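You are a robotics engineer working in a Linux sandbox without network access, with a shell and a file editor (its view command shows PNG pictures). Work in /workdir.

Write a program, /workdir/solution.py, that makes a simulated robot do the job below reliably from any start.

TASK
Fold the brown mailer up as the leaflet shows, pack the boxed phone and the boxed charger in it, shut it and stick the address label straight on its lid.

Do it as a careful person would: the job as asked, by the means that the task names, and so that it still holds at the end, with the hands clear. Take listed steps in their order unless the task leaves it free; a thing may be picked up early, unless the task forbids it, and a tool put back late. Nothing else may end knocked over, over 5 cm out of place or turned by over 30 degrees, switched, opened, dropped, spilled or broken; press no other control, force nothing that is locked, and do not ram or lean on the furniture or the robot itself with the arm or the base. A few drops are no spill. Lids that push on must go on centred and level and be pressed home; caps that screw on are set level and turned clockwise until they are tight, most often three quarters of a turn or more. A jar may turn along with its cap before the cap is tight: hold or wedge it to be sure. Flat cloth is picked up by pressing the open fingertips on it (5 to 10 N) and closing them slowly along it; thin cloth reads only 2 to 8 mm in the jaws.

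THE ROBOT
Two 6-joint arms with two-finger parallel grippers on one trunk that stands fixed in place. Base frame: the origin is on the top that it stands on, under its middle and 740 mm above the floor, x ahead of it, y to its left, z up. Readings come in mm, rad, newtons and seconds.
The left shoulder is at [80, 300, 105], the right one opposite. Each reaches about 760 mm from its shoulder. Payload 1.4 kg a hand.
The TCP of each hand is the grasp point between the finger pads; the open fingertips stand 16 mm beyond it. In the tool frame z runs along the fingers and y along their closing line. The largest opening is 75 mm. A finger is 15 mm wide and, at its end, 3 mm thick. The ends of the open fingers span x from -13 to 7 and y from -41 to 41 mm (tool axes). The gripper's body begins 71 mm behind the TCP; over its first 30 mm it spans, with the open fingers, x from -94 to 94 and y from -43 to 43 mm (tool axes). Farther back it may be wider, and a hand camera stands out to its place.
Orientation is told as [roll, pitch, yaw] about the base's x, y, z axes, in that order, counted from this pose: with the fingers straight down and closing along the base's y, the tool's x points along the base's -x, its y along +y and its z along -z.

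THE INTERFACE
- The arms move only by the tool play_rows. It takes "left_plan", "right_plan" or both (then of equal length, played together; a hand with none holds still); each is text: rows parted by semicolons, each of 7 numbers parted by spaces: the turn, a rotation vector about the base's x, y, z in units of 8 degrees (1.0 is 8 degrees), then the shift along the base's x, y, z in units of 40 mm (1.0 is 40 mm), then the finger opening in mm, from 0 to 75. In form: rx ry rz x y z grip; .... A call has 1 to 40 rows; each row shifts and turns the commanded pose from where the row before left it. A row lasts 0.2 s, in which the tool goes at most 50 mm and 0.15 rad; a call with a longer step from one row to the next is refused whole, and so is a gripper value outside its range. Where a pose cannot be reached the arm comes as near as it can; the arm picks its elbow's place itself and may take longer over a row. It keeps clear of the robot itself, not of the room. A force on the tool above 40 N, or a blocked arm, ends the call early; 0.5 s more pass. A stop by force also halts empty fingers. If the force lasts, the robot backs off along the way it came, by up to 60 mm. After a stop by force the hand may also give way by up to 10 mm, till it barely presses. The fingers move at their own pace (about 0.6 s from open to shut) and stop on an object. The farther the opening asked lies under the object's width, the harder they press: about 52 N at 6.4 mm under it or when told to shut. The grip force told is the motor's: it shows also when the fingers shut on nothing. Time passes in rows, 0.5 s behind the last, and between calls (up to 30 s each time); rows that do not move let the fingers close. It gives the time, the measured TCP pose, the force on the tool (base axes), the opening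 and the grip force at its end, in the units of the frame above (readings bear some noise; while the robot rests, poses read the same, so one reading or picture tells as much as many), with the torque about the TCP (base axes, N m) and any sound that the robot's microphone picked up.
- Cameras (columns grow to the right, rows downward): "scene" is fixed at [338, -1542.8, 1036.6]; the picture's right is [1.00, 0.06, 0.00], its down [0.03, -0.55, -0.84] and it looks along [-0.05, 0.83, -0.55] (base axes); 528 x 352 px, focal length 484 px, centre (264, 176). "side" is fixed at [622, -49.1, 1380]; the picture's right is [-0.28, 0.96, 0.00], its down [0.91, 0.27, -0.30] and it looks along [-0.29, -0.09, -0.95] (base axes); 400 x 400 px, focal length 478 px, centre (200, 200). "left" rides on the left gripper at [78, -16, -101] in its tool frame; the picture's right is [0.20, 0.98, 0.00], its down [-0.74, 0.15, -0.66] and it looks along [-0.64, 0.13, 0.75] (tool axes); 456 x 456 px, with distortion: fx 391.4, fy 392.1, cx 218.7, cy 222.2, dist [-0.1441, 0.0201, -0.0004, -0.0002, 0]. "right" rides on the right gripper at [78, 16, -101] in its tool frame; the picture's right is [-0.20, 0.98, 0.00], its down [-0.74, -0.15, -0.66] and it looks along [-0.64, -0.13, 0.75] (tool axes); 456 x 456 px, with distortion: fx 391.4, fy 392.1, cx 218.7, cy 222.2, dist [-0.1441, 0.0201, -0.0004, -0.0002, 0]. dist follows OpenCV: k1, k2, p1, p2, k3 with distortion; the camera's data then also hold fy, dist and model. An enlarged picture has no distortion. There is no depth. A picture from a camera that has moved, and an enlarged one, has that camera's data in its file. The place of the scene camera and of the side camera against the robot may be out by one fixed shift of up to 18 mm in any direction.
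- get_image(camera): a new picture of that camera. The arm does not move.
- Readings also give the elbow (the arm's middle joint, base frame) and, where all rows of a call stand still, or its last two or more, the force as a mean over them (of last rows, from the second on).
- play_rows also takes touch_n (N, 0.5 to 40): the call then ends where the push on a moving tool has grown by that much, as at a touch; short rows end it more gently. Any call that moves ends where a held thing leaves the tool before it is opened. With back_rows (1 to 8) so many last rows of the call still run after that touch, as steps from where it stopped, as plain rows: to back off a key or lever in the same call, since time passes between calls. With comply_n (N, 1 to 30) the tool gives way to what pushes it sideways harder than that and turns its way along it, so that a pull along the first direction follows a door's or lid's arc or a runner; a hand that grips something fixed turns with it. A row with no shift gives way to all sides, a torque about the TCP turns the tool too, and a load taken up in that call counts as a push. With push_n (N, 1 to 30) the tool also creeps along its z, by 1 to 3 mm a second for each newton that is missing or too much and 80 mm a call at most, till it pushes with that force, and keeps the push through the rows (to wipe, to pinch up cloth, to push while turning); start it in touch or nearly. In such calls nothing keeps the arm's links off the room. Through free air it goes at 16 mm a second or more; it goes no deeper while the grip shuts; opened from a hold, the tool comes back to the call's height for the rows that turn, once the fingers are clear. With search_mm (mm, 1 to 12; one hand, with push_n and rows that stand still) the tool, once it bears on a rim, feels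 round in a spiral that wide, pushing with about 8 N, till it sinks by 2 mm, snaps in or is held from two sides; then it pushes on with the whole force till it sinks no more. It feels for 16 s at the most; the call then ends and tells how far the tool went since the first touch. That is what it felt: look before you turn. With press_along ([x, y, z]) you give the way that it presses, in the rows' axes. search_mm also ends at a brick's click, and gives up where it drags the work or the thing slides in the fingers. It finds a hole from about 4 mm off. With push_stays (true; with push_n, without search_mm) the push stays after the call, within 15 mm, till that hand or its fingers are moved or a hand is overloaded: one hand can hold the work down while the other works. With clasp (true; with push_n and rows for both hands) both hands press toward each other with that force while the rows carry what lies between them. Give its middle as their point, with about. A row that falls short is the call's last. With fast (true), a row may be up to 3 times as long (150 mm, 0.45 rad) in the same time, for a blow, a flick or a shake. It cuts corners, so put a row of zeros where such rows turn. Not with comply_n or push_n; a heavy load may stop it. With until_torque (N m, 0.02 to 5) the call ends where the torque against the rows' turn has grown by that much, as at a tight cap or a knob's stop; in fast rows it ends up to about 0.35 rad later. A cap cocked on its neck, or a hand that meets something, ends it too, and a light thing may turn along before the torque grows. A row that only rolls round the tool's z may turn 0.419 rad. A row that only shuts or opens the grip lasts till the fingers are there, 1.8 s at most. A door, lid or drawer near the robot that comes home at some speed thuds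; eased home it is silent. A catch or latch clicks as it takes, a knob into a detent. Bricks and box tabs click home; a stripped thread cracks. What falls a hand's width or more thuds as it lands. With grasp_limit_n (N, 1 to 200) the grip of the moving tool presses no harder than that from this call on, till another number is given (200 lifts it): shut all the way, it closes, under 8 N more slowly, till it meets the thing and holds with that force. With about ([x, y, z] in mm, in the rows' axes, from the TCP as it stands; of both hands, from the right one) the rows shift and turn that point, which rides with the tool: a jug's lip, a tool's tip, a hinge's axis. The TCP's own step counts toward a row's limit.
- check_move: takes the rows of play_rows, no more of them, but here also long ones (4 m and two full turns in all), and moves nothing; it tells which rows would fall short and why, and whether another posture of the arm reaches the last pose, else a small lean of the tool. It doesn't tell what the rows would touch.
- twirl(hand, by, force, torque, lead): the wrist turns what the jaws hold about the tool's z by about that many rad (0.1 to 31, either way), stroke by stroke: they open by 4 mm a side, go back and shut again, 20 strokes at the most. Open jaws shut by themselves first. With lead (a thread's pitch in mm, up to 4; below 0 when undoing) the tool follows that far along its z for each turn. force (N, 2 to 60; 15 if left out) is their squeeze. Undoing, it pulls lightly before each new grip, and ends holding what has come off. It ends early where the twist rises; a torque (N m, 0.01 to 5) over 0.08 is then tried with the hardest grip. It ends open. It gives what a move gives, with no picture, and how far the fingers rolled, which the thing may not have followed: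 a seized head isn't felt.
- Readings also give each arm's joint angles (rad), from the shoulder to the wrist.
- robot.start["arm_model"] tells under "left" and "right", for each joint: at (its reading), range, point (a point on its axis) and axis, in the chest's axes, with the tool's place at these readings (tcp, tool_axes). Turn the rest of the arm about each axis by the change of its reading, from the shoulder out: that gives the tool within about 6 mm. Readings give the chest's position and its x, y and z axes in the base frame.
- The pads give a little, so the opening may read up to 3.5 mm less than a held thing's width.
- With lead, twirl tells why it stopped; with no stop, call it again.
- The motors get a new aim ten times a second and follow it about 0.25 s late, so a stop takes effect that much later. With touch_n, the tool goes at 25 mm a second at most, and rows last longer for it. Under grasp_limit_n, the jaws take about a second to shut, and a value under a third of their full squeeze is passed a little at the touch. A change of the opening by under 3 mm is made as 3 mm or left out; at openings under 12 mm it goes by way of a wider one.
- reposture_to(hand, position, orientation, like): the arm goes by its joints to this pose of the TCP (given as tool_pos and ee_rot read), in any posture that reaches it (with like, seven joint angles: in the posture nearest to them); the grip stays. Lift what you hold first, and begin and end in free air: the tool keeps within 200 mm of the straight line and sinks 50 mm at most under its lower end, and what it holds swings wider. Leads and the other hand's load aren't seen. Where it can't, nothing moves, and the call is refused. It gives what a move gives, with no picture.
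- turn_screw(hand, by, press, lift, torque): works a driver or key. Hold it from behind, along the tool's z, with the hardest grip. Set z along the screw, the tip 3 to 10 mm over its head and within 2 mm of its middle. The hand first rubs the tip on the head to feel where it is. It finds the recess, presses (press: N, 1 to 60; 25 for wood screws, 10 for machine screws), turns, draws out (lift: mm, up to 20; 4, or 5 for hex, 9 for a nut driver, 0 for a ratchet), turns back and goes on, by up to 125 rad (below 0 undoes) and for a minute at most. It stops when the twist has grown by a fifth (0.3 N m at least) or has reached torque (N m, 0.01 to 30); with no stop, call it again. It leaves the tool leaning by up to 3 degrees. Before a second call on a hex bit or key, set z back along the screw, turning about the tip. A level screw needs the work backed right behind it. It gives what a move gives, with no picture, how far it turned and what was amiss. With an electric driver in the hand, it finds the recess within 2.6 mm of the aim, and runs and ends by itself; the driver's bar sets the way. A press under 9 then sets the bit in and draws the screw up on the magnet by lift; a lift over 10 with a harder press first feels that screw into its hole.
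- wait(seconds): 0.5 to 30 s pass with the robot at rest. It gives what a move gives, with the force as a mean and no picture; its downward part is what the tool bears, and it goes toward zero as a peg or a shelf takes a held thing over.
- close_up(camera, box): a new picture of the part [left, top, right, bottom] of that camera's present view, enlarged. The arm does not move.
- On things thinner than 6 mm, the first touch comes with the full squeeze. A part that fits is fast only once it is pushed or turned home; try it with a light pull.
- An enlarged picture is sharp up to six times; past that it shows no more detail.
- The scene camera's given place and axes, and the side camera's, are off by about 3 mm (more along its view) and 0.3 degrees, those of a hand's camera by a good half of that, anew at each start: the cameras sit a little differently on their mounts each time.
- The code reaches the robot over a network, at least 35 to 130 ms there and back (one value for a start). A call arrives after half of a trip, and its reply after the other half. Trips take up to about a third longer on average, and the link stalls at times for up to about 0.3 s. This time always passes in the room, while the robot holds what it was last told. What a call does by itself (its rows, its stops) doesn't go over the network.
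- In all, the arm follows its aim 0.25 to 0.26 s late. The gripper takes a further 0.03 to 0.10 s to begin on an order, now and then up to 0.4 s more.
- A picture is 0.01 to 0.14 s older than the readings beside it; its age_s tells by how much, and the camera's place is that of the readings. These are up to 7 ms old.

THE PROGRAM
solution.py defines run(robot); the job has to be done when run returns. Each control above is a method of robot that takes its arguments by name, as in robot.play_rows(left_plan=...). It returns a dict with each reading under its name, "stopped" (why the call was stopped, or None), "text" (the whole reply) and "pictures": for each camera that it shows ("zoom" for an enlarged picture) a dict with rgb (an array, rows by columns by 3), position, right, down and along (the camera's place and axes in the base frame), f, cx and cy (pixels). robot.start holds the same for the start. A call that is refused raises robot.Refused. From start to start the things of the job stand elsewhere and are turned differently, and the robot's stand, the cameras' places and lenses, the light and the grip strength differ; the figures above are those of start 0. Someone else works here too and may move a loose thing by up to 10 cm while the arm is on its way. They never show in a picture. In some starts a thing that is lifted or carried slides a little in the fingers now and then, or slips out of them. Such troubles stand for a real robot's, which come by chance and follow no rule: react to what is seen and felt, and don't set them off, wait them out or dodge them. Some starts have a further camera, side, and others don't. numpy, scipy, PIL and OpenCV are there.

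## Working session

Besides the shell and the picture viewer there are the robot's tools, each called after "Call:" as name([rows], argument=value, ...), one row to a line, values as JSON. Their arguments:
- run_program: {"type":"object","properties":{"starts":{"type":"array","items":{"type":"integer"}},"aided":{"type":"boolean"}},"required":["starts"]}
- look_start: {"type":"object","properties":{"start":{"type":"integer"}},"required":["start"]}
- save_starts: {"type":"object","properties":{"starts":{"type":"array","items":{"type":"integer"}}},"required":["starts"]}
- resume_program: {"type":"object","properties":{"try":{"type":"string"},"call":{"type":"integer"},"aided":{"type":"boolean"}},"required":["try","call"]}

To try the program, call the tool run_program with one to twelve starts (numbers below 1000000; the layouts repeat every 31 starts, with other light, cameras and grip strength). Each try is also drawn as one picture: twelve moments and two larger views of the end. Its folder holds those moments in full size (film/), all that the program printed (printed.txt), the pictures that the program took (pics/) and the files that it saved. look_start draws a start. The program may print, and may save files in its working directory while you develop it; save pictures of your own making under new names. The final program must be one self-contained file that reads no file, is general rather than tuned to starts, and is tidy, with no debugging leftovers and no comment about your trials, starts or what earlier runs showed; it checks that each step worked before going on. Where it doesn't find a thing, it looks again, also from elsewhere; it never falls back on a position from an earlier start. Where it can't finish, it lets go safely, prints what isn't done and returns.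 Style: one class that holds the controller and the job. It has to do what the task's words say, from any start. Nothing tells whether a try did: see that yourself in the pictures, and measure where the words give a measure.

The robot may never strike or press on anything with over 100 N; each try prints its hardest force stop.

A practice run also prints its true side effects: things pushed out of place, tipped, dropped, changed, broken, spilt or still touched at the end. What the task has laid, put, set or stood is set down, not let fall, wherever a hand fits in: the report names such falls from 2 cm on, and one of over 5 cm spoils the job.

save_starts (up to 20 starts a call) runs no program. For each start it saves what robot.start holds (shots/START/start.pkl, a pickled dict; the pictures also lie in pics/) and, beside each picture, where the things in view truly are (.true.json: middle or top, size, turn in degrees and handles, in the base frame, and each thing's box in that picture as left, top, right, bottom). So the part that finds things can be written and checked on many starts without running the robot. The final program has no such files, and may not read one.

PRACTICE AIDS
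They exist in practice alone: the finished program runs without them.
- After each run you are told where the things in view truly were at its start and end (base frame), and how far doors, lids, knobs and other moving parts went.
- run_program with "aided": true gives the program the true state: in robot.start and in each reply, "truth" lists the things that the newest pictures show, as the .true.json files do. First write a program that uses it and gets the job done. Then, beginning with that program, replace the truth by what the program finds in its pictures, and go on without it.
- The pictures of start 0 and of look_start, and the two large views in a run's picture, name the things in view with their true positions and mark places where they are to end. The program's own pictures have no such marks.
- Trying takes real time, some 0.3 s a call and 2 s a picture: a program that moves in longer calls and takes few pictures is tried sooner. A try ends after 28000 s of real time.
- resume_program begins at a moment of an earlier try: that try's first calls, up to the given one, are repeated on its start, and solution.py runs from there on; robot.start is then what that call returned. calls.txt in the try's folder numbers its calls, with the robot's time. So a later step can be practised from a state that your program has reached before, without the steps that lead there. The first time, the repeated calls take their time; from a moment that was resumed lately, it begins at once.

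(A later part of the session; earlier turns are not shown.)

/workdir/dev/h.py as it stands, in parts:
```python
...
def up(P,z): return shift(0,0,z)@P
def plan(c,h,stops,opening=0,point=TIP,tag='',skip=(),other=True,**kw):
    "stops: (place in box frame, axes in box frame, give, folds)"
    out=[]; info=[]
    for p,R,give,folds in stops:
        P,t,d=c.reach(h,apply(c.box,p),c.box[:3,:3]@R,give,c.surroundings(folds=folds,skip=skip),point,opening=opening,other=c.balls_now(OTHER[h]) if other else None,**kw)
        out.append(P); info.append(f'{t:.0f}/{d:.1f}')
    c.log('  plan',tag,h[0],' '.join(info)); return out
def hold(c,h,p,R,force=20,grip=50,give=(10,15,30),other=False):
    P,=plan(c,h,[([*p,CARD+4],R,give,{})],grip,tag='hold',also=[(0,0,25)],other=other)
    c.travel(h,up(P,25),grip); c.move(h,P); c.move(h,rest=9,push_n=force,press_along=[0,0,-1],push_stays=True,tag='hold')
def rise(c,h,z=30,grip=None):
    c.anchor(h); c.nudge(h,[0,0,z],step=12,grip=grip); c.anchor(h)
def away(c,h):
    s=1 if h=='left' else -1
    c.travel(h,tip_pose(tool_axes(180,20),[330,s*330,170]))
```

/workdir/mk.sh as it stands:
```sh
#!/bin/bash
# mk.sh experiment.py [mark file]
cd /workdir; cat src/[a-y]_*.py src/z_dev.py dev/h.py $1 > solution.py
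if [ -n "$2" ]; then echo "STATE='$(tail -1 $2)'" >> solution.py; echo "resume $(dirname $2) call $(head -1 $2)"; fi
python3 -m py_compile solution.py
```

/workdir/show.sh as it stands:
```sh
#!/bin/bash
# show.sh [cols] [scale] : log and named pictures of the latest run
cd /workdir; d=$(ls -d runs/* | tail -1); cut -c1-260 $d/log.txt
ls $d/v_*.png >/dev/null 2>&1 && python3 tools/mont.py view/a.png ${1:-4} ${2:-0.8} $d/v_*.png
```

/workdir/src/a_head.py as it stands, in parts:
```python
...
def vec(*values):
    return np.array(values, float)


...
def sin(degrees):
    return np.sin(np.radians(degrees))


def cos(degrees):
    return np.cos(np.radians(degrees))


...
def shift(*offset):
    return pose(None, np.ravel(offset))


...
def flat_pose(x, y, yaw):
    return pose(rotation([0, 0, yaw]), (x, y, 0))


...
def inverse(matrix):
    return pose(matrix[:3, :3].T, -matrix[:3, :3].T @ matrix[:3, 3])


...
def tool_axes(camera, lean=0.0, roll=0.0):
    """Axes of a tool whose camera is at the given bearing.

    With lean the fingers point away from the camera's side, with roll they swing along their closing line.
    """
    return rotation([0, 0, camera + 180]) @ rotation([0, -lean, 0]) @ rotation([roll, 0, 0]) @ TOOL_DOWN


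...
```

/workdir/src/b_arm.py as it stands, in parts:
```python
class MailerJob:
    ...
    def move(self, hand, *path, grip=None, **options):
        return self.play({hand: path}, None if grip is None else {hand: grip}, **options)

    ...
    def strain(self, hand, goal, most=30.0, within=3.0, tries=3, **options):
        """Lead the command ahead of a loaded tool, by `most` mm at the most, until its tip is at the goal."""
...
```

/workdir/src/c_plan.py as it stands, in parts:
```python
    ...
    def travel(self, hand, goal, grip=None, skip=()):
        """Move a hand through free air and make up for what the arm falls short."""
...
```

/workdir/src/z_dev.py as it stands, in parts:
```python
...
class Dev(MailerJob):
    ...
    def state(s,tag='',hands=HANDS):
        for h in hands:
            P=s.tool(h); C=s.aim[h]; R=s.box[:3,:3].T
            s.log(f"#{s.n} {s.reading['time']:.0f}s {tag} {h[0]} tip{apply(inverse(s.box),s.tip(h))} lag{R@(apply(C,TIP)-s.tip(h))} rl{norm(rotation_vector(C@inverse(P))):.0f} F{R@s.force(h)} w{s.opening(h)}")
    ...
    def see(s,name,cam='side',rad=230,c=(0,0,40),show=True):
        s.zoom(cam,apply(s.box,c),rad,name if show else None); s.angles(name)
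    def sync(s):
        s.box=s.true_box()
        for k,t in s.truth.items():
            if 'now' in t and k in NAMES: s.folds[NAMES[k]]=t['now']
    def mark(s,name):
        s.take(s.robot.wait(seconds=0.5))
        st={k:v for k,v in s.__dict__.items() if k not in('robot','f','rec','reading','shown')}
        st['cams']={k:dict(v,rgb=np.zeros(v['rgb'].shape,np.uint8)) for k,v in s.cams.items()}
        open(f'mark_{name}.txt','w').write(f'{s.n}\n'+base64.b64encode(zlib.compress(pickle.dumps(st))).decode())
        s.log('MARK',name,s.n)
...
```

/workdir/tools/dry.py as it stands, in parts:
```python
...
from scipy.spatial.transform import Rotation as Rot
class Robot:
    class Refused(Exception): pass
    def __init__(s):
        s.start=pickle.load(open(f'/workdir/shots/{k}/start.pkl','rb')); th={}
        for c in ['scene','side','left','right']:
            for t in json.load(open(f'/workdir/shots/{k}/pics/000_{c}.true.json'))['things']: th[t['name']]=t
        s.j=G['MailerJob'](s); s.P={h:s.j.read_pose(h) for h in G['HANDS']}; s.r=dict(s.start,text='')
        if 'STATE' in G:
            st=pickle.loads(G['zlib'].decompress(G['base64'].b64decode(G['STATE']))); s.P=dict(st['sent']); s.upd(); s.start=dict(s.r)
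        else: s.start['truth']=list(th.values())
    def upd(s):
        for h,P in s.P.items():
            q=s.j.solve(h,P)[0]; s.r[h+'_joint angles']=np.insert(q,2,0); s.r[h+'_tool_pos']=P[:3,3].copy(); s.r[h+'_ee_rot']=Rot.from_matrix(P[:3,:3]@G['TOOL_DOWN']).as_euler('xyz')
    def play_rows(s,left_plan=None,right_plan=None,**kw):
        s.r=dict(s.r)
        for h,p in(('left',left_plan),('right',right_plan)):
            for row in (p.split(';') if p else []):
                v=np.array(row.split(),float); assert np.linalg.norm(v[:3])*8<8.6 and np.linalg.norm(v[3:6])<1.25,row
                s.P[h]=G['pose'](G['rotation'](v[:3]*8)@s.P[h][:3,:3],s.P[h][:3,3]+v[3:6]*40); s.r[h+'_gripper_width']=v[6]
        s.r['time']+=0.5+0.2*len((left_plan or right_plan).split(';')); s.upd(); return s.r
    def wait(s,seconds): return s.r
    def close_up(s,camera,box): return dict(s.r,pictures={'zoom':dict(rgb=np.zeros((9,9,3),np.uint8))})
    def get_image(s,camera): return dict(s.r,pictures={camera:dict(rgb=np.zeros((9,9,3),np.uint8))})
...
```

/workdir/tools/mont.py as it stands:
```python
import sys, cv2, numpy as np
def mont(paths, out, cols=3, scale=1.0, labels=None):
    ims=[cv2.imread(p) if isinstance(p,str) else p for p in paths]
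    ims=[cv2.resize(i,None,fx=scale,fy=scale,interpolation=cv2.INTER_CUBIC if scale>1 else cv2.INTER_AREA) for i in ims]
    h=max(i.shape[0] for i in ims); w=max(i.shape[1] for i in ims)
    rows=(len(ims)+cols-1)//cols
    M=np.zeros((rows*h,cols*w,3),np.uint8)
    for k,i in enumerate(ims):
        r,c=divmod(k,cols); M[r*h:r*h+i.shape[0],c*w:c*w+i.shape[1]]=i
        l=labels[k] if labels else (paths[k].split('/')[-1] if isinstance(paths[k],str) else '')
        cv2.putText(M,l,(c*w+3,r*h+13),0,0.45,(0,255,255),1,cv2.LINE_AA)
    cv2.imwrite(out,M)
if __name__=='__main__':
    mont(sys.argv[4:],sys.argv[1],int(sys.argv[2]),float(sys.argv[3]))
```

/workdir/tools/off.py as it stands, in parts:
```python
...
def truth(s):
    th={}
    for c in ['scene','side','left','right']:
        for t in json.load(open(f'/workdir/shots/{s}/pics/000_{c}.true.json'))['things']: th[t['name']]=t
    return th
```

```bash
cd /workdir; ./show.sh 4 0.7
```

```text
#5 11s drag l tip[40.5 -3.4  4.8] lag[7.5 1.1 2.2] rl1 F[-4.4  2.   4.2] w59.8
  T#7 drag [296.  15.   2.] 2 0 
  plan hold l 0/0.0
#10 18s hold l tip[-32.2  43.2   4.5] lag[2.2 1.8 2.5] rl1 F[-2.8  8.8 24.9] w59.9
  plan  r 0/1.1 0/0.6 0/0.0 0/0.0 0/0.0 0/0.0 0/0.0 0/0.0 0/0.0 0/0.0 0/0.0 0/0.0 0/0.0 0/0.0
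#12 23s in r tip[125.5 -45.7 -23.6] lag[-2.1  0.7  3.4] rl1 F[ 5.6  0.4 -1.6] w0.0
  T#13 in [296.  14.   2.] 2 0 
#14 27s 60 r tip[103.6 -48.9  31.7] lag[-16.7   3.9   7.3] rl3 F[11.  -2.2  1. ] w0.0
  T#15 60 [296.  12.   2.] 1 0 front=57
#16 30s 120 r tip[ 60.  -43.2  41.7] lag[-20.7  -1.8   0. ] rl4 F[ 8.7 -0.   0.7] w0.0
  T#17 120 [296.  12.   2.] 1 0 front=108
#20 33s 135 r tip[ 44.7 -45.2  34. ] lag[-13.9  -6.   -4.3] rl3 F[-0.3 -0.8  1.5] w0.0
  T#21 135 [296.  12.   2.] 1 0 front=133
#24 36s 150 r tip[ 43.2 -42.8  27.3] lag[-32.  -12.5 -10.6] rl7 F[7.5 0.4 6.2] w0.0
  T#25 150 [296.  12.   2.] 1 0 front=138 fe-=-6 fe+=-6
#28 38s 165 r tip[ 44.  -38.7  21.7] lag[-36.2 -18.  -18.4] rl9 F[ 5.8 -1.1 12.5] w0.0
  T#29 165 [296.  12.   2.] 1 0 front=142 fe-=-15 fe+=-15
#32 40s 175 r tip[ 47.2 -36.1  16.4] lag[-40.4 -21.7 -21.5] rl10 F[ 6.1 -1.7 14.6] w0.0
  T#33 175 [296.  12.   2.] 1 0 front=142 fe-=-16 fe+=-16
  T#36 off [296.  11.   2.] 1 0 front=84 fe-=-4 fe+=-4
  T#38 off [296.  11.   2.] 1 0 front=84 fe-=-4 fe+=-4
MARK front 39
```

```bash
cd /workdir; cat >> dev/h.py <<'EOF'
def grab_wall(c,h,Y,side,lean=10,depth=28):
    a=c.folds['front']
    P,=plan(c,h,[([66.4+(63-depth)*cos(a),Y,64.5-depth],tool_axes(90*side,lean),(0,20,0),{})],40,tag='grab',skip=['front'],also=[(0,0,45)])
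    c.travel(h,up(P,45),40); c.move(h,P,step=10); c.move(h,grip=0,tag='grabbed')
def carry(c,h,boxes,lift=7,side=1,lean=10):
    G=inverse(c.box)@c.aim[h]; W=[]
    for B in boxes: W.append(up(B@G,lift))
    c.move(h,up(c.aim[h],lift),step=5); c.move(h,*W,step=10); c.move(h,boxes[-1]@G,step=4,tag='carried'); c.box=boxes[-1]
EOF
cat > dev/x3.py <<'EOF'
def exp(c):
    away(c,'right'); grab_wall(c,'left',35,1); c.see('grab')
    A=c.box; Z=flat_pose(313,100,90)
    carry(c,'left',[flat_pose(300,11+89*t*t,90*t) for t in np.linspace(0.1,0.9,9)]+[Z])
    c.move('left',rest=9,push_n=20,press_along=[0,0,-1],push_stays=True,tag='hold'); c.see('turned',rad=330); c.sync(); c.mark('turned')
    g=(10,10,10); H=tool_axes(90,0,50)
    arc=lambda a,r,Y:vec(-66.4-r*cos(a),Y,r*sin(a))
    W=plan(c,'right',[([-280,-125,25],H,g,{}),([-275,-125,-18],H,g,{}),([-222,-125,-18],H,g,{})]+[(arc(a,155,-120),H,g,{}) for a in(0,15,30,45,60,75)]+[(arc(75,110,-80),H,g,{}),(arc(70,48,-30),H,g,{})]+[(arc(a,46,-30)+[8,0,0],H,g,{}) for a in(85,100,115)]+[(arc(a,46,-30)+3*vec(-sin(a),0,-cos(a)),tool_axes(90,0,40),g,{}) for a in(125,135,142)],skip=['back','lid','flap',('wing',1),('wing',-1),('back ear',1),('back ear',-1)])
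    c.travel('right',W[0],0); c.move('right',*W[1:3],step=8,tag='in'); c.see('in',c=(-150,0,40),rad=200)
    c.move('right',*W[3:9],step=10,tag='up'); c.see('up',c=(-100,0,100),rad=200)
    c.move('right',*W[9:11],step=10,tag='down'); c.see('down',c=(-100,0,100),rad=200)
    c.move('right',*W[11:14],step=6,tag='115'); c.see('115',c=(-50,0,100),rad=200)
    for a,P in zip((125,135,142),W[14:]):
        c.strain('right',P,most=20); c.state(str(a)); c.see(str(a),c=(-50,0,100),rad=200)
    c.move('right',W[12],W[10],c.box@shift(-90,0,10)@inverse(c.box)@W[10],step=10); c.see('off',c=(-50,0,100),rad=200); c.see('off','scene',c=(-50,0,100),rad=200)
    c.sync(); c.mark('back')
EOF
./mk.sh dev/x3.py runs/018_start13/mark_front.txt; python3 tools/dry.py 13
```

```text
resume runs/018_start13 call 39
  plan grab l 0/0.0
  plan  r 180/49.2 6/52.3 2/36.4 2/42.1 179/30.5 42/42.3 65/31.9 32/21.1 0/15.5 0/10.6 0/11.6 0/9.1 0/8.0 0/7.1 0/8.0 0/7.3 0/7.1
   !! limit -4.8 right [ 162.  -82.  179.   60.  138. -123.]
   !! limit -3.5 right [ 157.  -76.  178.   55.  133. -121.]
   !! limit -60.5 right [ 106.  -61.  155.   58.  146. -179.]
   !! limit -25.6 right [100. -28. 157.  21. 135. 144.]
```

```bash
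cd /workdir; python3 - <<'EOF'
s=open('src/z_dev.py').read()
s=s.replace("    def sync(s):\n","    def sync(s,**guess):\n        if getattr(s.robot,'dry',0) and s.reading['time']>0: return\n")
open('src/z_dev.py','w').write(s)
s=open('tools/dry.py').read()
s=s.replace("class Robot:\n","class Robot:\n    dry=1\n").replace("s.upd(); s.start=dict(s.r)","s.upd(); s.r['time']=1; s.start=dict(s.r)")
open('tools/dry.py','w').write(s)
EOF
./mk.sh dev/x3.py runs/018_start13/mark_front.txt; python3 tools/dry.py 13
```

```text
resume runs/018_start13 call 39
  plan grab l 0/0.0
  plan  r 0/0.0 0/0.0 0/0.0 0/0.0 0/0.0 0/0.0 0/0.0 0/0.0 0/0.0 0/0.0 0/0.0 0/0.0 0/0.0 0/0.0 0/0.0 0/0.0 0/0.0
```

Call:
resume_program(try="runs/018_start13", call=39, aided=true)

```text
start 13: the program ran to its end; ended at 98 s after 38 calls; force stops 0; side effects: post box front is still touched; post box right inner is still touched; post box lid is still touched; post box left dust is still touched; picture: runs/019_start13/film.png
truly, at the start (base frame, mm): brown mailer middle [262.0, 17.0, 2.0], turned 92.0 degrees; boxed phone middle [286.0, -343.0, 9.0], turned -174.0 degrees; brown mailer inside top [258.0, 16.0, 3.0], turned 92.0 degrees; boxed charger middle [173.0, -410.0, 10.0], turned 87.0 degrees; address label middle [367.0, 341.0, 75.0], turned 83.0 degrees; label feeder middle [330.0, 346.0, 38.0], turned 83.0 degrees; brown mailer right front ear middle [354.0, 155.0, 2.0], turned to -0.0 degrees (shut 90.0, open 0.0); brown mailer right inner wall middle [254.0, 226.0, 2.0], turned to 0.0 degrees (shut 90.0, open 0.0); brown mailer left inner wall middle [270.0, -193.0, 2.0], turned to 0.0 degrees (shut 90.0, open 0.0); brown mailer right wall top middle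 [255.0, 191.0, 2.0], turned to 0.0 degrees (shut 90.0, open 0.0); brown mailer left front ear middle [364.0, -115.0, 2.0], turned to -0.0 degrees (shut 90.0, open 0.0); brown mailer left wall top middle [268.0, -158.0, 2.0], turned to 0.0 degrees (shut 90.0, open 0.0); brown mailer right outer wall middle [257.0, 156.0, 2.0], turned to 0.0 degrees (shut 90.0, open 0.0); brown mailer left outer wall middle [267.0, -123.0, 2.0], turned to 0.0 degrees (shut 90.0, open 0.0); brown mailer front wall middle [360.0, 20.0, 2.0], turned to 0.0 degrees (shut 90.0, open 0.0); brown mailer right back ear middle [160.0, 148.0, 2.0], turned to 0.0 degrees (shut 90.0, open 0.0)
truly, at the end (base frame, mm): brown mailer middle [279.0, 118.0, 42.0], turned 170.0 degrees; boxed phone middle [286.0, -343.0, 9.0], turned -174.0 degrees; brown mailer inside top [279.0, 116.0, 46.0], turned 170.0 degrees; boxed charger middle [173.0, -410.0, 10.0], turned 87.0 degrees; address label middle [367.0, 341.0, 75.0], turned 83.0 degrees; brown mailer front wall middle [288.0, 170.0, 33.0], turned to 126.7 degrees (shut 90.0, open 0.0); brown mailer left lid wing middle [368.0, -64.0, 124.0], turned to 0.6 degrees (shut 90.0, open 0.0); brown mailer right front ear middle [167.0, 212.0, 31.0], turned to -41.1 degrees (shut 90.0, open 0.0); brown mailer right outer wall middle [142.0, 145.0, 45.0], turned to 6.8 degrees (shut 90.0, open 0.0); brown mailer lid middle [250.0, -41.0, 124.0], turned to -49.0 degrees (shut 90.0, open 0.0); brown mailer tuck flap middle [234.0, -132.0, 118.0], turned to -1.2 degrees (shut 90.0, open 0.0); brown mailer left back ear middle [398.0, 21.0, 105.0], turned to 0.2 degrees (shut 90.0, open 0.0); brown mailer right wall top middle [108.0, 153.0, 48.0], turned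 to -1.6 degrees (shut 90.0, open 0.0); brown mailer back wall middle [266.0, 44.0, 106.0], turned to 7.8 degrees (shut 90.0, open 0.0); brown mailer right back ear middle [133.0, 69.0, 104.0], turned to -1.5 degrees (shut 90.0, open 0.0); brown mailer left front ear middle [417.0, 167.0, 32.0], turned to -41.1 degrees (shut 90.0, open 0.0)
truly, parts that move: brown mailer right front ear turns from 90 (shut) to 0 (open) degrees: -0 at the start, -73.4 to -0 on the way, -41.1 at the end; brown mailer right inner wall turns from 90 (shut) to 0 (open) degrees: 0 at the start, 0 to 0 on the way, -0 at the end; brown mailer left inner wall turns from 90 (shut) to 0 (open) degrees: 0 at the start, 0 to 0 on the way, -0 at the end; brown mailer right wall top turns from 90 (shut) to 0 (open) degrees: 0 at the start, -11.5 to 0 on the way, -1.6 at the end; brown mailer left front ear turns from 90 (shut) to 0 (open) degrees: -0 at the start, -73.4 to -0 on the way, -41.1 at the end; brown mailer left wall top turns from 90 (shut) to 0 (open) degrees: 0 at the start, 0 to 0 on the way, -0 at the end; brown mailer right outer wall turns from 90 (shut) to 0 (open) degrees: 0 at the start, -0.3 to 6.8 on the way, 6.8 at the end; brown mailer left outer wall turns from 90 (shut) to 0 (open) degrees: 0 at the start, 0 to 2.6 on the way, 1.5 at the end
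```

```bash
cd /workdir; ./show.sh 4 0.8
```

```text
  plan grab l 0/0.0
#45 56s grabbed l tip[69.5 37.8 34.2] lag[ 0.8 -2.8  2.3] rl1 F[-2.3  1.6  0.6] w2.3
  T#46 grab [300.  11.   2.] 1 0 front=90 fe-=-4 fe+=-4
#49 63s carried l tip[-15.  161.2  37. ] lag[-0.2 -1.5 -0.5] rl1 F[-2.7  1.6  0.9] w2.3
#50 65s hold l tip[72.3 35.1 35.1] lag[-1.9 -0.1  1.4] rl1 F[ 0.6  2.  19.2] w2.3
  T#51 turned [313. 101.   2.] 89 0 front=89 fe-=-4 fe+=-4
MARK turned 52
  plan  r 0/0.0 0/0.0 0/0.0 0/0.0 0/0.0 0/0.0 0/0.0 0/0.0 0/0.0 0/0.0 0/0.0 0/0.0 0/0.0 0/0.0 0/0.0 0/0.0 0/0.0
#54 72s in r tip[-224.2 -126.7  -21.1] lag[2.2 1.7 3.1] rl1 F[-4.6 -4.8 -1.4] w0.0
  T#55 in [313. 101.   2.] 89 0 front=89 fe-=-4 fe+=-4
#56 78s up r tip[-111.8 -123.1  152.9] lag[ 5.3  3.1 -3.2] rl2 F[-10.4  -0.3   4.1] w0.0
  T#57 up [314. 130.  52.] 91 50 back=-4 front=140 fe-=-4? w-=8 lid=-13 fe+=-8 o+=6 flap=-13
#58 82s down r tip[-88.8 -60.2  40.2] lag[ 6.  30.2  4.9] rl8 F[ -7.4 -15.3  -1.6] w0.0
  T#59 down [295. 133.  61.] 78 63 back=9 front=149 fe-=-4? o-=3 lid=-106 fe+=-28 r+=-4 flap=-1
#60 85s 115 r tip[-50.5 -58.4  31.1] lag[11.6 28.4 10.6] rl8 F[-12.4  -9.4  -2.5] w0.0
  T#61 115 [290. 141.  64.] 76 69 back=15 front=154 fe-=-47 w-=-3 o-=3 lid=-106? fe+=-47 r+=-9 flap=-1
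#64 88s 125 l tip[81.1 57.4 32.9] lag[-10.7 -22.4   3.6] rl10 F[ 6.9  6.5 20.9] w4.6
#64 88s 125 r tip[-49.2 -57.7  34.9] lag[11.8 46.7  7.8] rl11 F[-10.  -21.3  -2.2] w0.0
  T#65 125 [285. 148.  65.] 76 73 back=19 front=159 fe-=-47? w-=1 o-=2 lid=-106? fe+=-72 r+=-12 flap=-1
#68 90s 135 l tip[81.2 57.8 32.9] lag[-10.8 -22.8   3.6] rl10 F[ 8.1  6.1 21.7] w4.4
#68 90s 135 r tip[-44.9 -58.2  28.4] lag[14.9 47.   9.9] rl12 F[-16.5 -17.5  -1.7] w0.0
  T#69 135 [285. 148.  65.] 76 73 back=17 front=159 fe-=-72 w-=3 o-=2 lid=-137 fe+=-72 r+=-12? flap=-1
#72 92s 142 l tip[82.7 60.  32.8] lag[-12.4 -25.    3.7] rl10 F[ 8.3  7.2 21.6] w3.8
#72 92s 142 r tip[-41.  -59.   25.3] lag[14.9 47.8  8.8] rl12 F[-14.3 -21.1  -0.8] w0.0
  T#73 142 [283. 150.  65.] 77 73 back=16 front=160 fe-=-73 w-=3 o-=2 lid=-137 fe+=-73 r+=-12? flap=-1
  T#75 off [279. 118.  42.] 80 38 back=8 front=127 fe-=-41 o-=2? lid=-49 be+=-2 fe+=-41 o+=7 r+=-2 flap=-1
  T#76 off [279. 118.  42.] 80 38 back=8 front=127 fe-=-41 o-=2? lid=-49 be+=-2 fe+=-41 o+=7 r+=-2 flap=-1
MARK back 77
```

View /workdir/view/a.png

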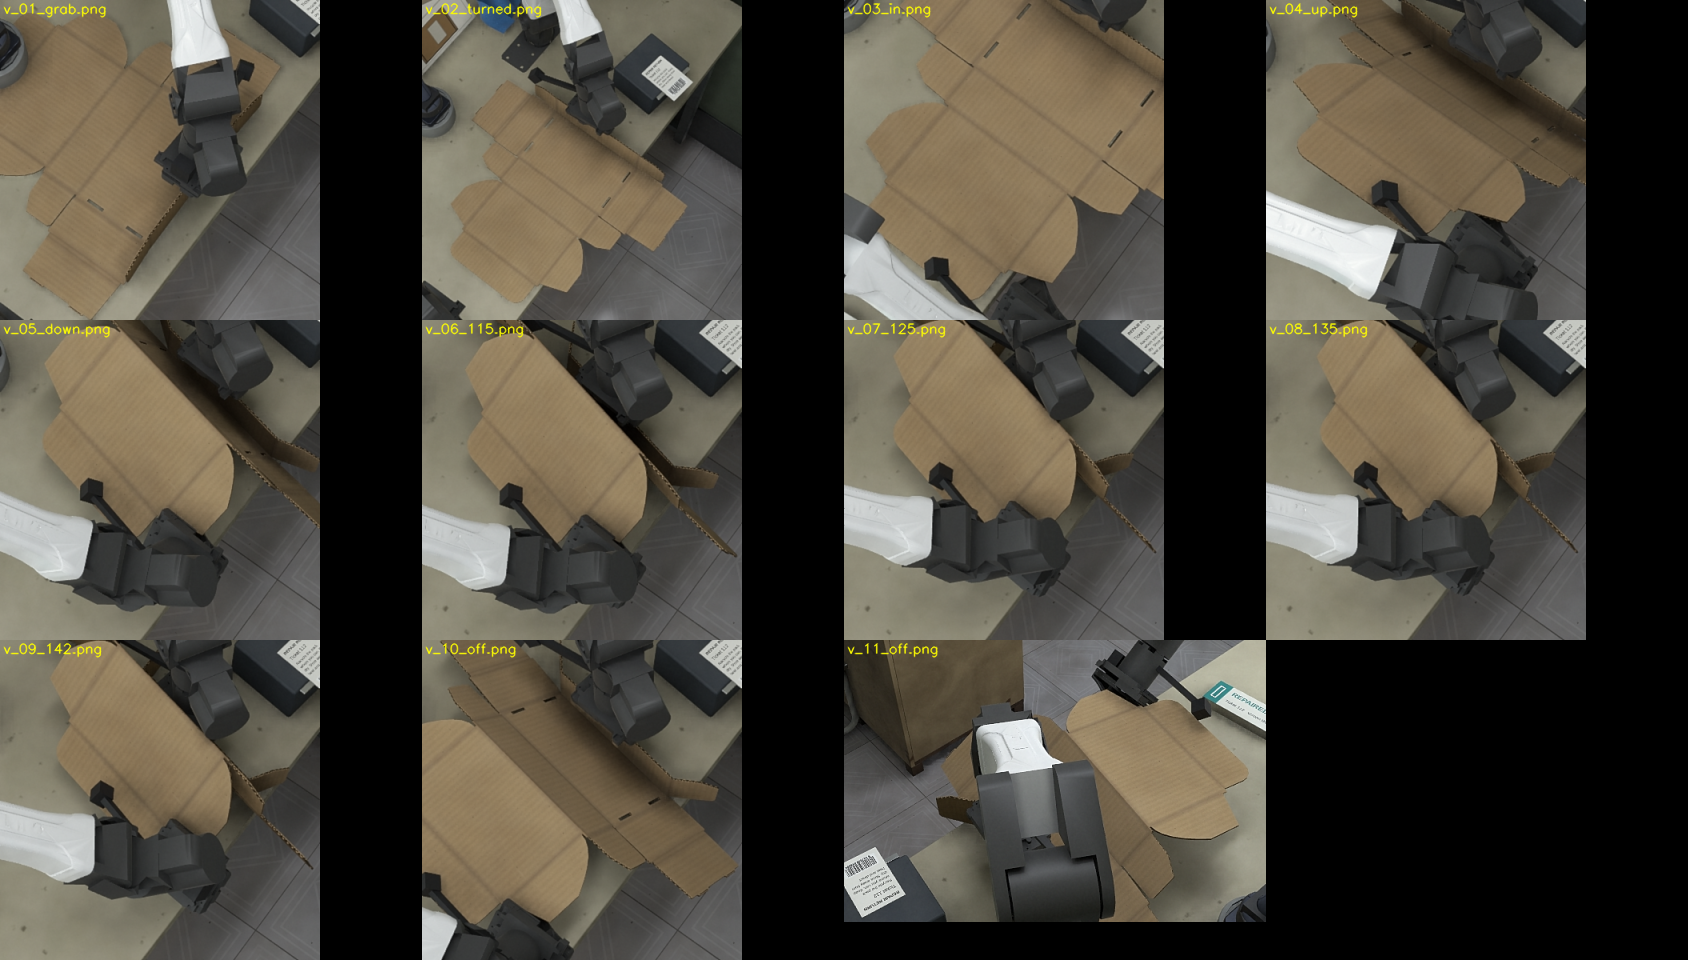

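```bash
cd /workdir; cat > dev/x3.py <<'EOF'
def exp(c):
    rise(c,'left',2); carry(c,'left',[flat_pose(313,100,100)],lift=5)
    c.move('left',grip=30); rise(c,'left',45); c.see('turned',rad=330,show=False); c.sync()
    hold(c,'left',(5,20),tool_axes(90,10,-15),25,0)
    g=(10,10,10); H=tool_axes(90,0,50); Y=-55
    arc=lambda a,r:vec(-66.4-r*cos(a),Y,r*sin(a))
    W=plan(c,'right',[([-345,Y,25],H,g,{}),([-340,Y,-20],H,g,{}),([-292,Y,-20],H,g,{})]+[(arc(a,r),H,g,{}) for a,r in((0,222),(15,218),(30,205),(45,185),(60,165),(78,140),(76,90),(72,48))]+[(arc(a,46)+[8,0,0],H,g,{}) for a in(85,100,115)]+[(arc(a,46)+3*vec(-sin(a),0,-cos(a)),tool_axes(90,0,40),g,{}) for a in(125,135,142)],skip=['back','lid','flap',('wing',1),('wing',-1),('back ear',1),('back ear',-1)])
    c.travel('right',W[0],0); c.move('right',*W[1:3],step=8,tag='in')
    c.move('right',*W[3:9],step=10,tag='up'); c.see('up',c=(-100,0,100),rad=200)
    c.move('right',*W[9:11],step=10,tag='down'); c.see('down',c=(-100,0,100),rad=200)
    c.move('right',*W[11:14],step=6,tag='115'); c.see('115',c=(-50,0,100),rad=200)
    if c.truth['brown mailer']['tilt']>5: return
    for a,P in zip((125,135,142),W[14:]):
        c.strain('right',P,most=20); c.state(str(a)); c.see(str(a),c=(-50,0,100),rad=200,show=a==142)
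    c.move('right',W[12],W[10],c.box@shift(-90,0,10)@inverse(c.box)@W[10],step=10); c.see('off',c=(-50,0,100),rad=200); c.see('off','scene',c=(-50,0,100),rad=200)
    c.sync(); c.mark('back')
EOF
./mk.sh dev/x3.py runs/019_start13/mark_turned.txt; python3 tools/dry.py 13
```

```text
resume runs/019_start13 call 52
  plan hold l 0/0.0
  plan  r 0/0.0 0/0.0 0/0.0 0/0.0 0/0.0 0/0.0 0/0.0 0/0.0 0/0.0 0/0.0 0/0.0 0/0.0 0/0.0 0/0.0 0/0.0 0/0.0 0/0.0
```

Call:
resume_program(try="runs/019_start13", call=52, aided=true)

```text
start 13: the program ran to its end; ended at 108 s after 31 calls; force stops 2, the hardest at 41 N; side effects: post box is still touched; picture: runs/020_start13/film.png
truly, at the start (base frame, mm): brown mailer middle [262.0, 17.0, 2.0], turned 92.0 degrees; boxed phone middle [286.0, -343.0, 9.0], turned -174.0 degrees; brown mailer inside top [258.0, 16.0, 3.0], turned 92.0 degrees; boxed charger middle [173.0, -410.0, 10.0], turned 87.0 degrees; address label middle [367.0, 341.0, 75.0], turned 83.0 degrees; label feeder middle [330.0, 346.0, 38.0], turned 83.0 degrees; brown mailer right front ear middle [354.0, 155.0, 2.0], turned to -0.0 degrees (shut 90.0, open 0.0); brown mailer right inner wall middle [254.0, 226.0, 2.0], turned to 0.0 degrees (shut 90.0, open 0.0); brown mailer left inner wall middle [270.0, -193.0, 2.0], turned to 0.0 degrees (shut 90.0, open 0.0); brown mailer right wall top middle [255.0, 191.0, 2.0], turned to 0.0 degrees (shut 90.0, open 0.0); brown mailer left front ear middle [364.0, -115.0, 2.0], turned to -0.0 degrees (shut 90.0, open 0.0); brown mailer left wall top middle [268.0, -158.0, 2.0], turned to 0.0 degrees (shut 90.0, open 0.0); brown mailer right outer wall middle [257.0, 156.0, 2.0],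 turned to 0.0 degrees (shut 90.0, open 0.0); brown mailer left outer wall middle [267.0, -123.0, 2.0], turned to 0.0 degrees (shut 90.0, open 0.0); brown mailer front wall middle [360.0, 20.0, 2.0], turned to 0.0 degrees (shut 90.0, open 0.0); brown mailer right back ear middle [160.0, 148.0, 2.0], turned to 0.0 degrees (shut 90.0, open 0.0)
truly, at the end (base frame, mm): brown mailer middle [309.0, 112.0, 2.0], turned -164.0 degrees; boxed phone middle [286.0, -343.0, 9.0], turned -174.0 degrees; brown mailer inside top [310.0, 108.0, 3.0], turned -164.0 degrees; boxed charger middle [173.0, -410.0, 10.0], turned 87.0 degrees; address label middle [367.0, 341.0, 75.0], turned 83.0 degrees; brown mailer front wall middle [290.0, 180.0, 33.0], turned to 83.4 degrees (shut 90.0, open 0.0); brown mailer lid middle [345.0, -16.0, 71.0], turned to 82.7 degrees (shut 90.0, open 0.0); brown mailer back wall middle [336.0, 18.0, 4.0], turned to 4.4 degrees (shut 90.0, open 0.0); brown mailer tuck flap middle [352.0, -40.0, 153.0], turned to -50.4 degrees (shut 90.0, open 0.0); brown mailer left lid wing middle [461.0, 15.0, 73.0], turned to -5.4 degrees (shut 90.0, open 0.0); brown mailer right outer wall middle [174.0, 74.0, 2.0], turned to 0.1 degrees (shut 90.0, open 0.0); brown mailer right front ear middle [160.0, 145.0, 31.0], turned to -4.1 degrees (shut 90.0, open 0.0); brown mailer right wall top middle [141.0, 65.0, 2.0], turned to -0.0 degrees (shut 90.0, open 0.0); brown mailer right back ear middle [205.0, -17.0, 4.0], turned to 0.1 degrees (shut 90.0, open 0.0); brown mailer left back ear middle [465.0, 55.0, 4.0], turned to 0.2 degrees (shut 90.0, open 0.0); brown mailer right lid wing middle [229.0, -50.0, 73.0], turned to -5.4 degrees (shut 90.0, open 0.0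)
truly, parts that move: brown mailer right front ear turns from 90 (shut) to 0 (open) degrees: -0 at the start, -4.1 to -0 on the way, -4.1 at the end; brown mailer right inner wall turns from 90 (shut) to 0 (open) degrees: 0 at the start, 0 to 0 on the way, -0 at the end; brown mailer left inner wall turns from 90 (shut) to 0 (open) degrees: 0 at the start, 0 to 0 on the way, -0 at the end; brown mailer right wall top turns from 90 (shut) to 0 (open) degrees: 0 at the start, 0 to 0 on the way, -0 at the end; brown mailer left front ear turns from 90 (shut) to 0 (open) degrees: -0 at the start, -4.1 to -0 on the way, -4.1 at the end; brown mailer left wall top turns from 90 (shut) to 0 (open) degrees: 0 at the start, 0 to 0 on the way, -0 at the end; brown mailer right outer wall turns from 90 (shut) to 0 (open) degrees: 0 at the start, 0 to 0.2 on the way, 0.1 at the end; brown mailer left outer wall turns from 90 (shut) to 0 (open) degrees: 0 at the start, 0 to 0.1 on the way, 0.1 at the end
```

```bash
cd /workdir; ./show.sh 3 0.8
```

```text
#56 70s carried l tip[64.1 43.5 35.3] lag[0.3 3.8 0.3] rl0 F[ 0.9 -2.2 20.4] w2.3
  T#59 turned [316. 101.   2.] 99 0 front=84 fe-=-4 fe+=-4
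  plan hold l 0/0.0
#63 78s hold l tip[ 5.5 22.4  0.3] lag[-0.5 -2.4  6.7] rl1 F[ 6.7  0.3 23.8] w0.0
  plan  r 0/0.0 0/0.0 0/0.0 0/0.0 0/0.0 0/0.0 0/0.0 0/0.0 0/0.0 0/0.0 0/0.0 0/0.0 0/0.0 0/0.0 0/0.0 0/0.0 0/0.0
#65 84s in r tip[-295.4  -59.2  -25.4] lag[3.4 4.2 5.4] rl2 F[-4.1 -4.6 -0.1] w0.0
#66 92s up r tip[-95.  -55.5 137.6] lag[-0.5  0.5 -0.6] rl1 F[-2.  -0.3  0. ] w0.0
  T#67 up [316. 101.   2.] 99 0 back=13 front=84 fe-=-4? lid=91 fe+=-4 flap=1
#68 94s down r tip[-79.2 -53.4  51.4] lag[-2.  -1.6 -5.7] rl2 F[-2.5 -3.   5.4] w0.0
  T#69 down [316. 101.   2.] 99 0 back=3 front=84 fe-=-4? lid=132 fe+=-4 flap=-2
#70 97s 115 r tip[-53.6 -51.5  45.4] lag[14.6 -3.5 -3.7] rl2 F[-24.   -0.1  17. ] w0.0
  T#71 115 [314. 105.   2.] 101 0 back=15 front=83 fe-=-4? w-=-5 lid=138 fe+=-4 w+=-5 flap=-70
#73 99s 125 l tip[ 9.5 25.8  0.2] lag[-4.5 -5.8  6.8] rl2 F[13.5  0.3 24.1] w0.0
#73 99s 125 r tip[-43.3 -52.3  40.3] lag[18.8 -9.  -7.2] rl3 F[-25.    3.4  23.4] w0.0
  T#74 125 [312. 108.   2.] 104 0 back=19 front=83 fe-=-4? w-=-12 lid=141 fe+=-4 w+=-12 flap=-91
   >> stopped in row 2 (right hand): the force on the tool passed its limit at 41 N (the readings are from after the stop); the commanded pose is now the measured one
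#75 100s 135 l tip[ 9.9 25.   3.9] lag[-4.9 -5.   3.1] rl2 F[ 7.8  2.5 12.6] w0.0
#75 100s 135 r tip[-45.7 -53.9  43.7] lag[0. 0. 0.] rl0 F[-5.8 -3.5  7.4] w0.0
  T#76 135 [312. 109.   2.] 104 0 back=17 front=83 fe-=-4? w-=-14 lid=141 fe+=-4 w+=-14 flap=-88
   >> stopped in row 3 (right hand): the force on the tool passed its limit at 41 N (the readings are from after the stop); the commanded pose is now the measured one
#78 103s 142 l tip[13.1 26.7  4.6] lag[-8.1 -6.7  2.4] rl4 F[4.3 0.5 5.1] w0.0
#78 103s 142 r tip[-39.6 -53.5  41.4] lag[0. 0. 0.] rl0 F[-8.8  0.6  9.4] w0.0
  T#79 142 [309. 112.   2.] 106 0 back=17 front=83 fe-=-4? w-=-18 lid=143 fe+=-4 w+=-18 flap=-91
  T#81 off [309. 112.   2.] 106 0 back=4 front=83 fe-=-4? w-=-5 lid=83 fe+=-4 w+=-5 flap=-50
  T#82 off [309. 112.   2.] 106 0 back=4 front=83 fe-=-4? w-=-5 lid=83 fe+=-4 w+=-5 flap=-50
MARK back 83
```

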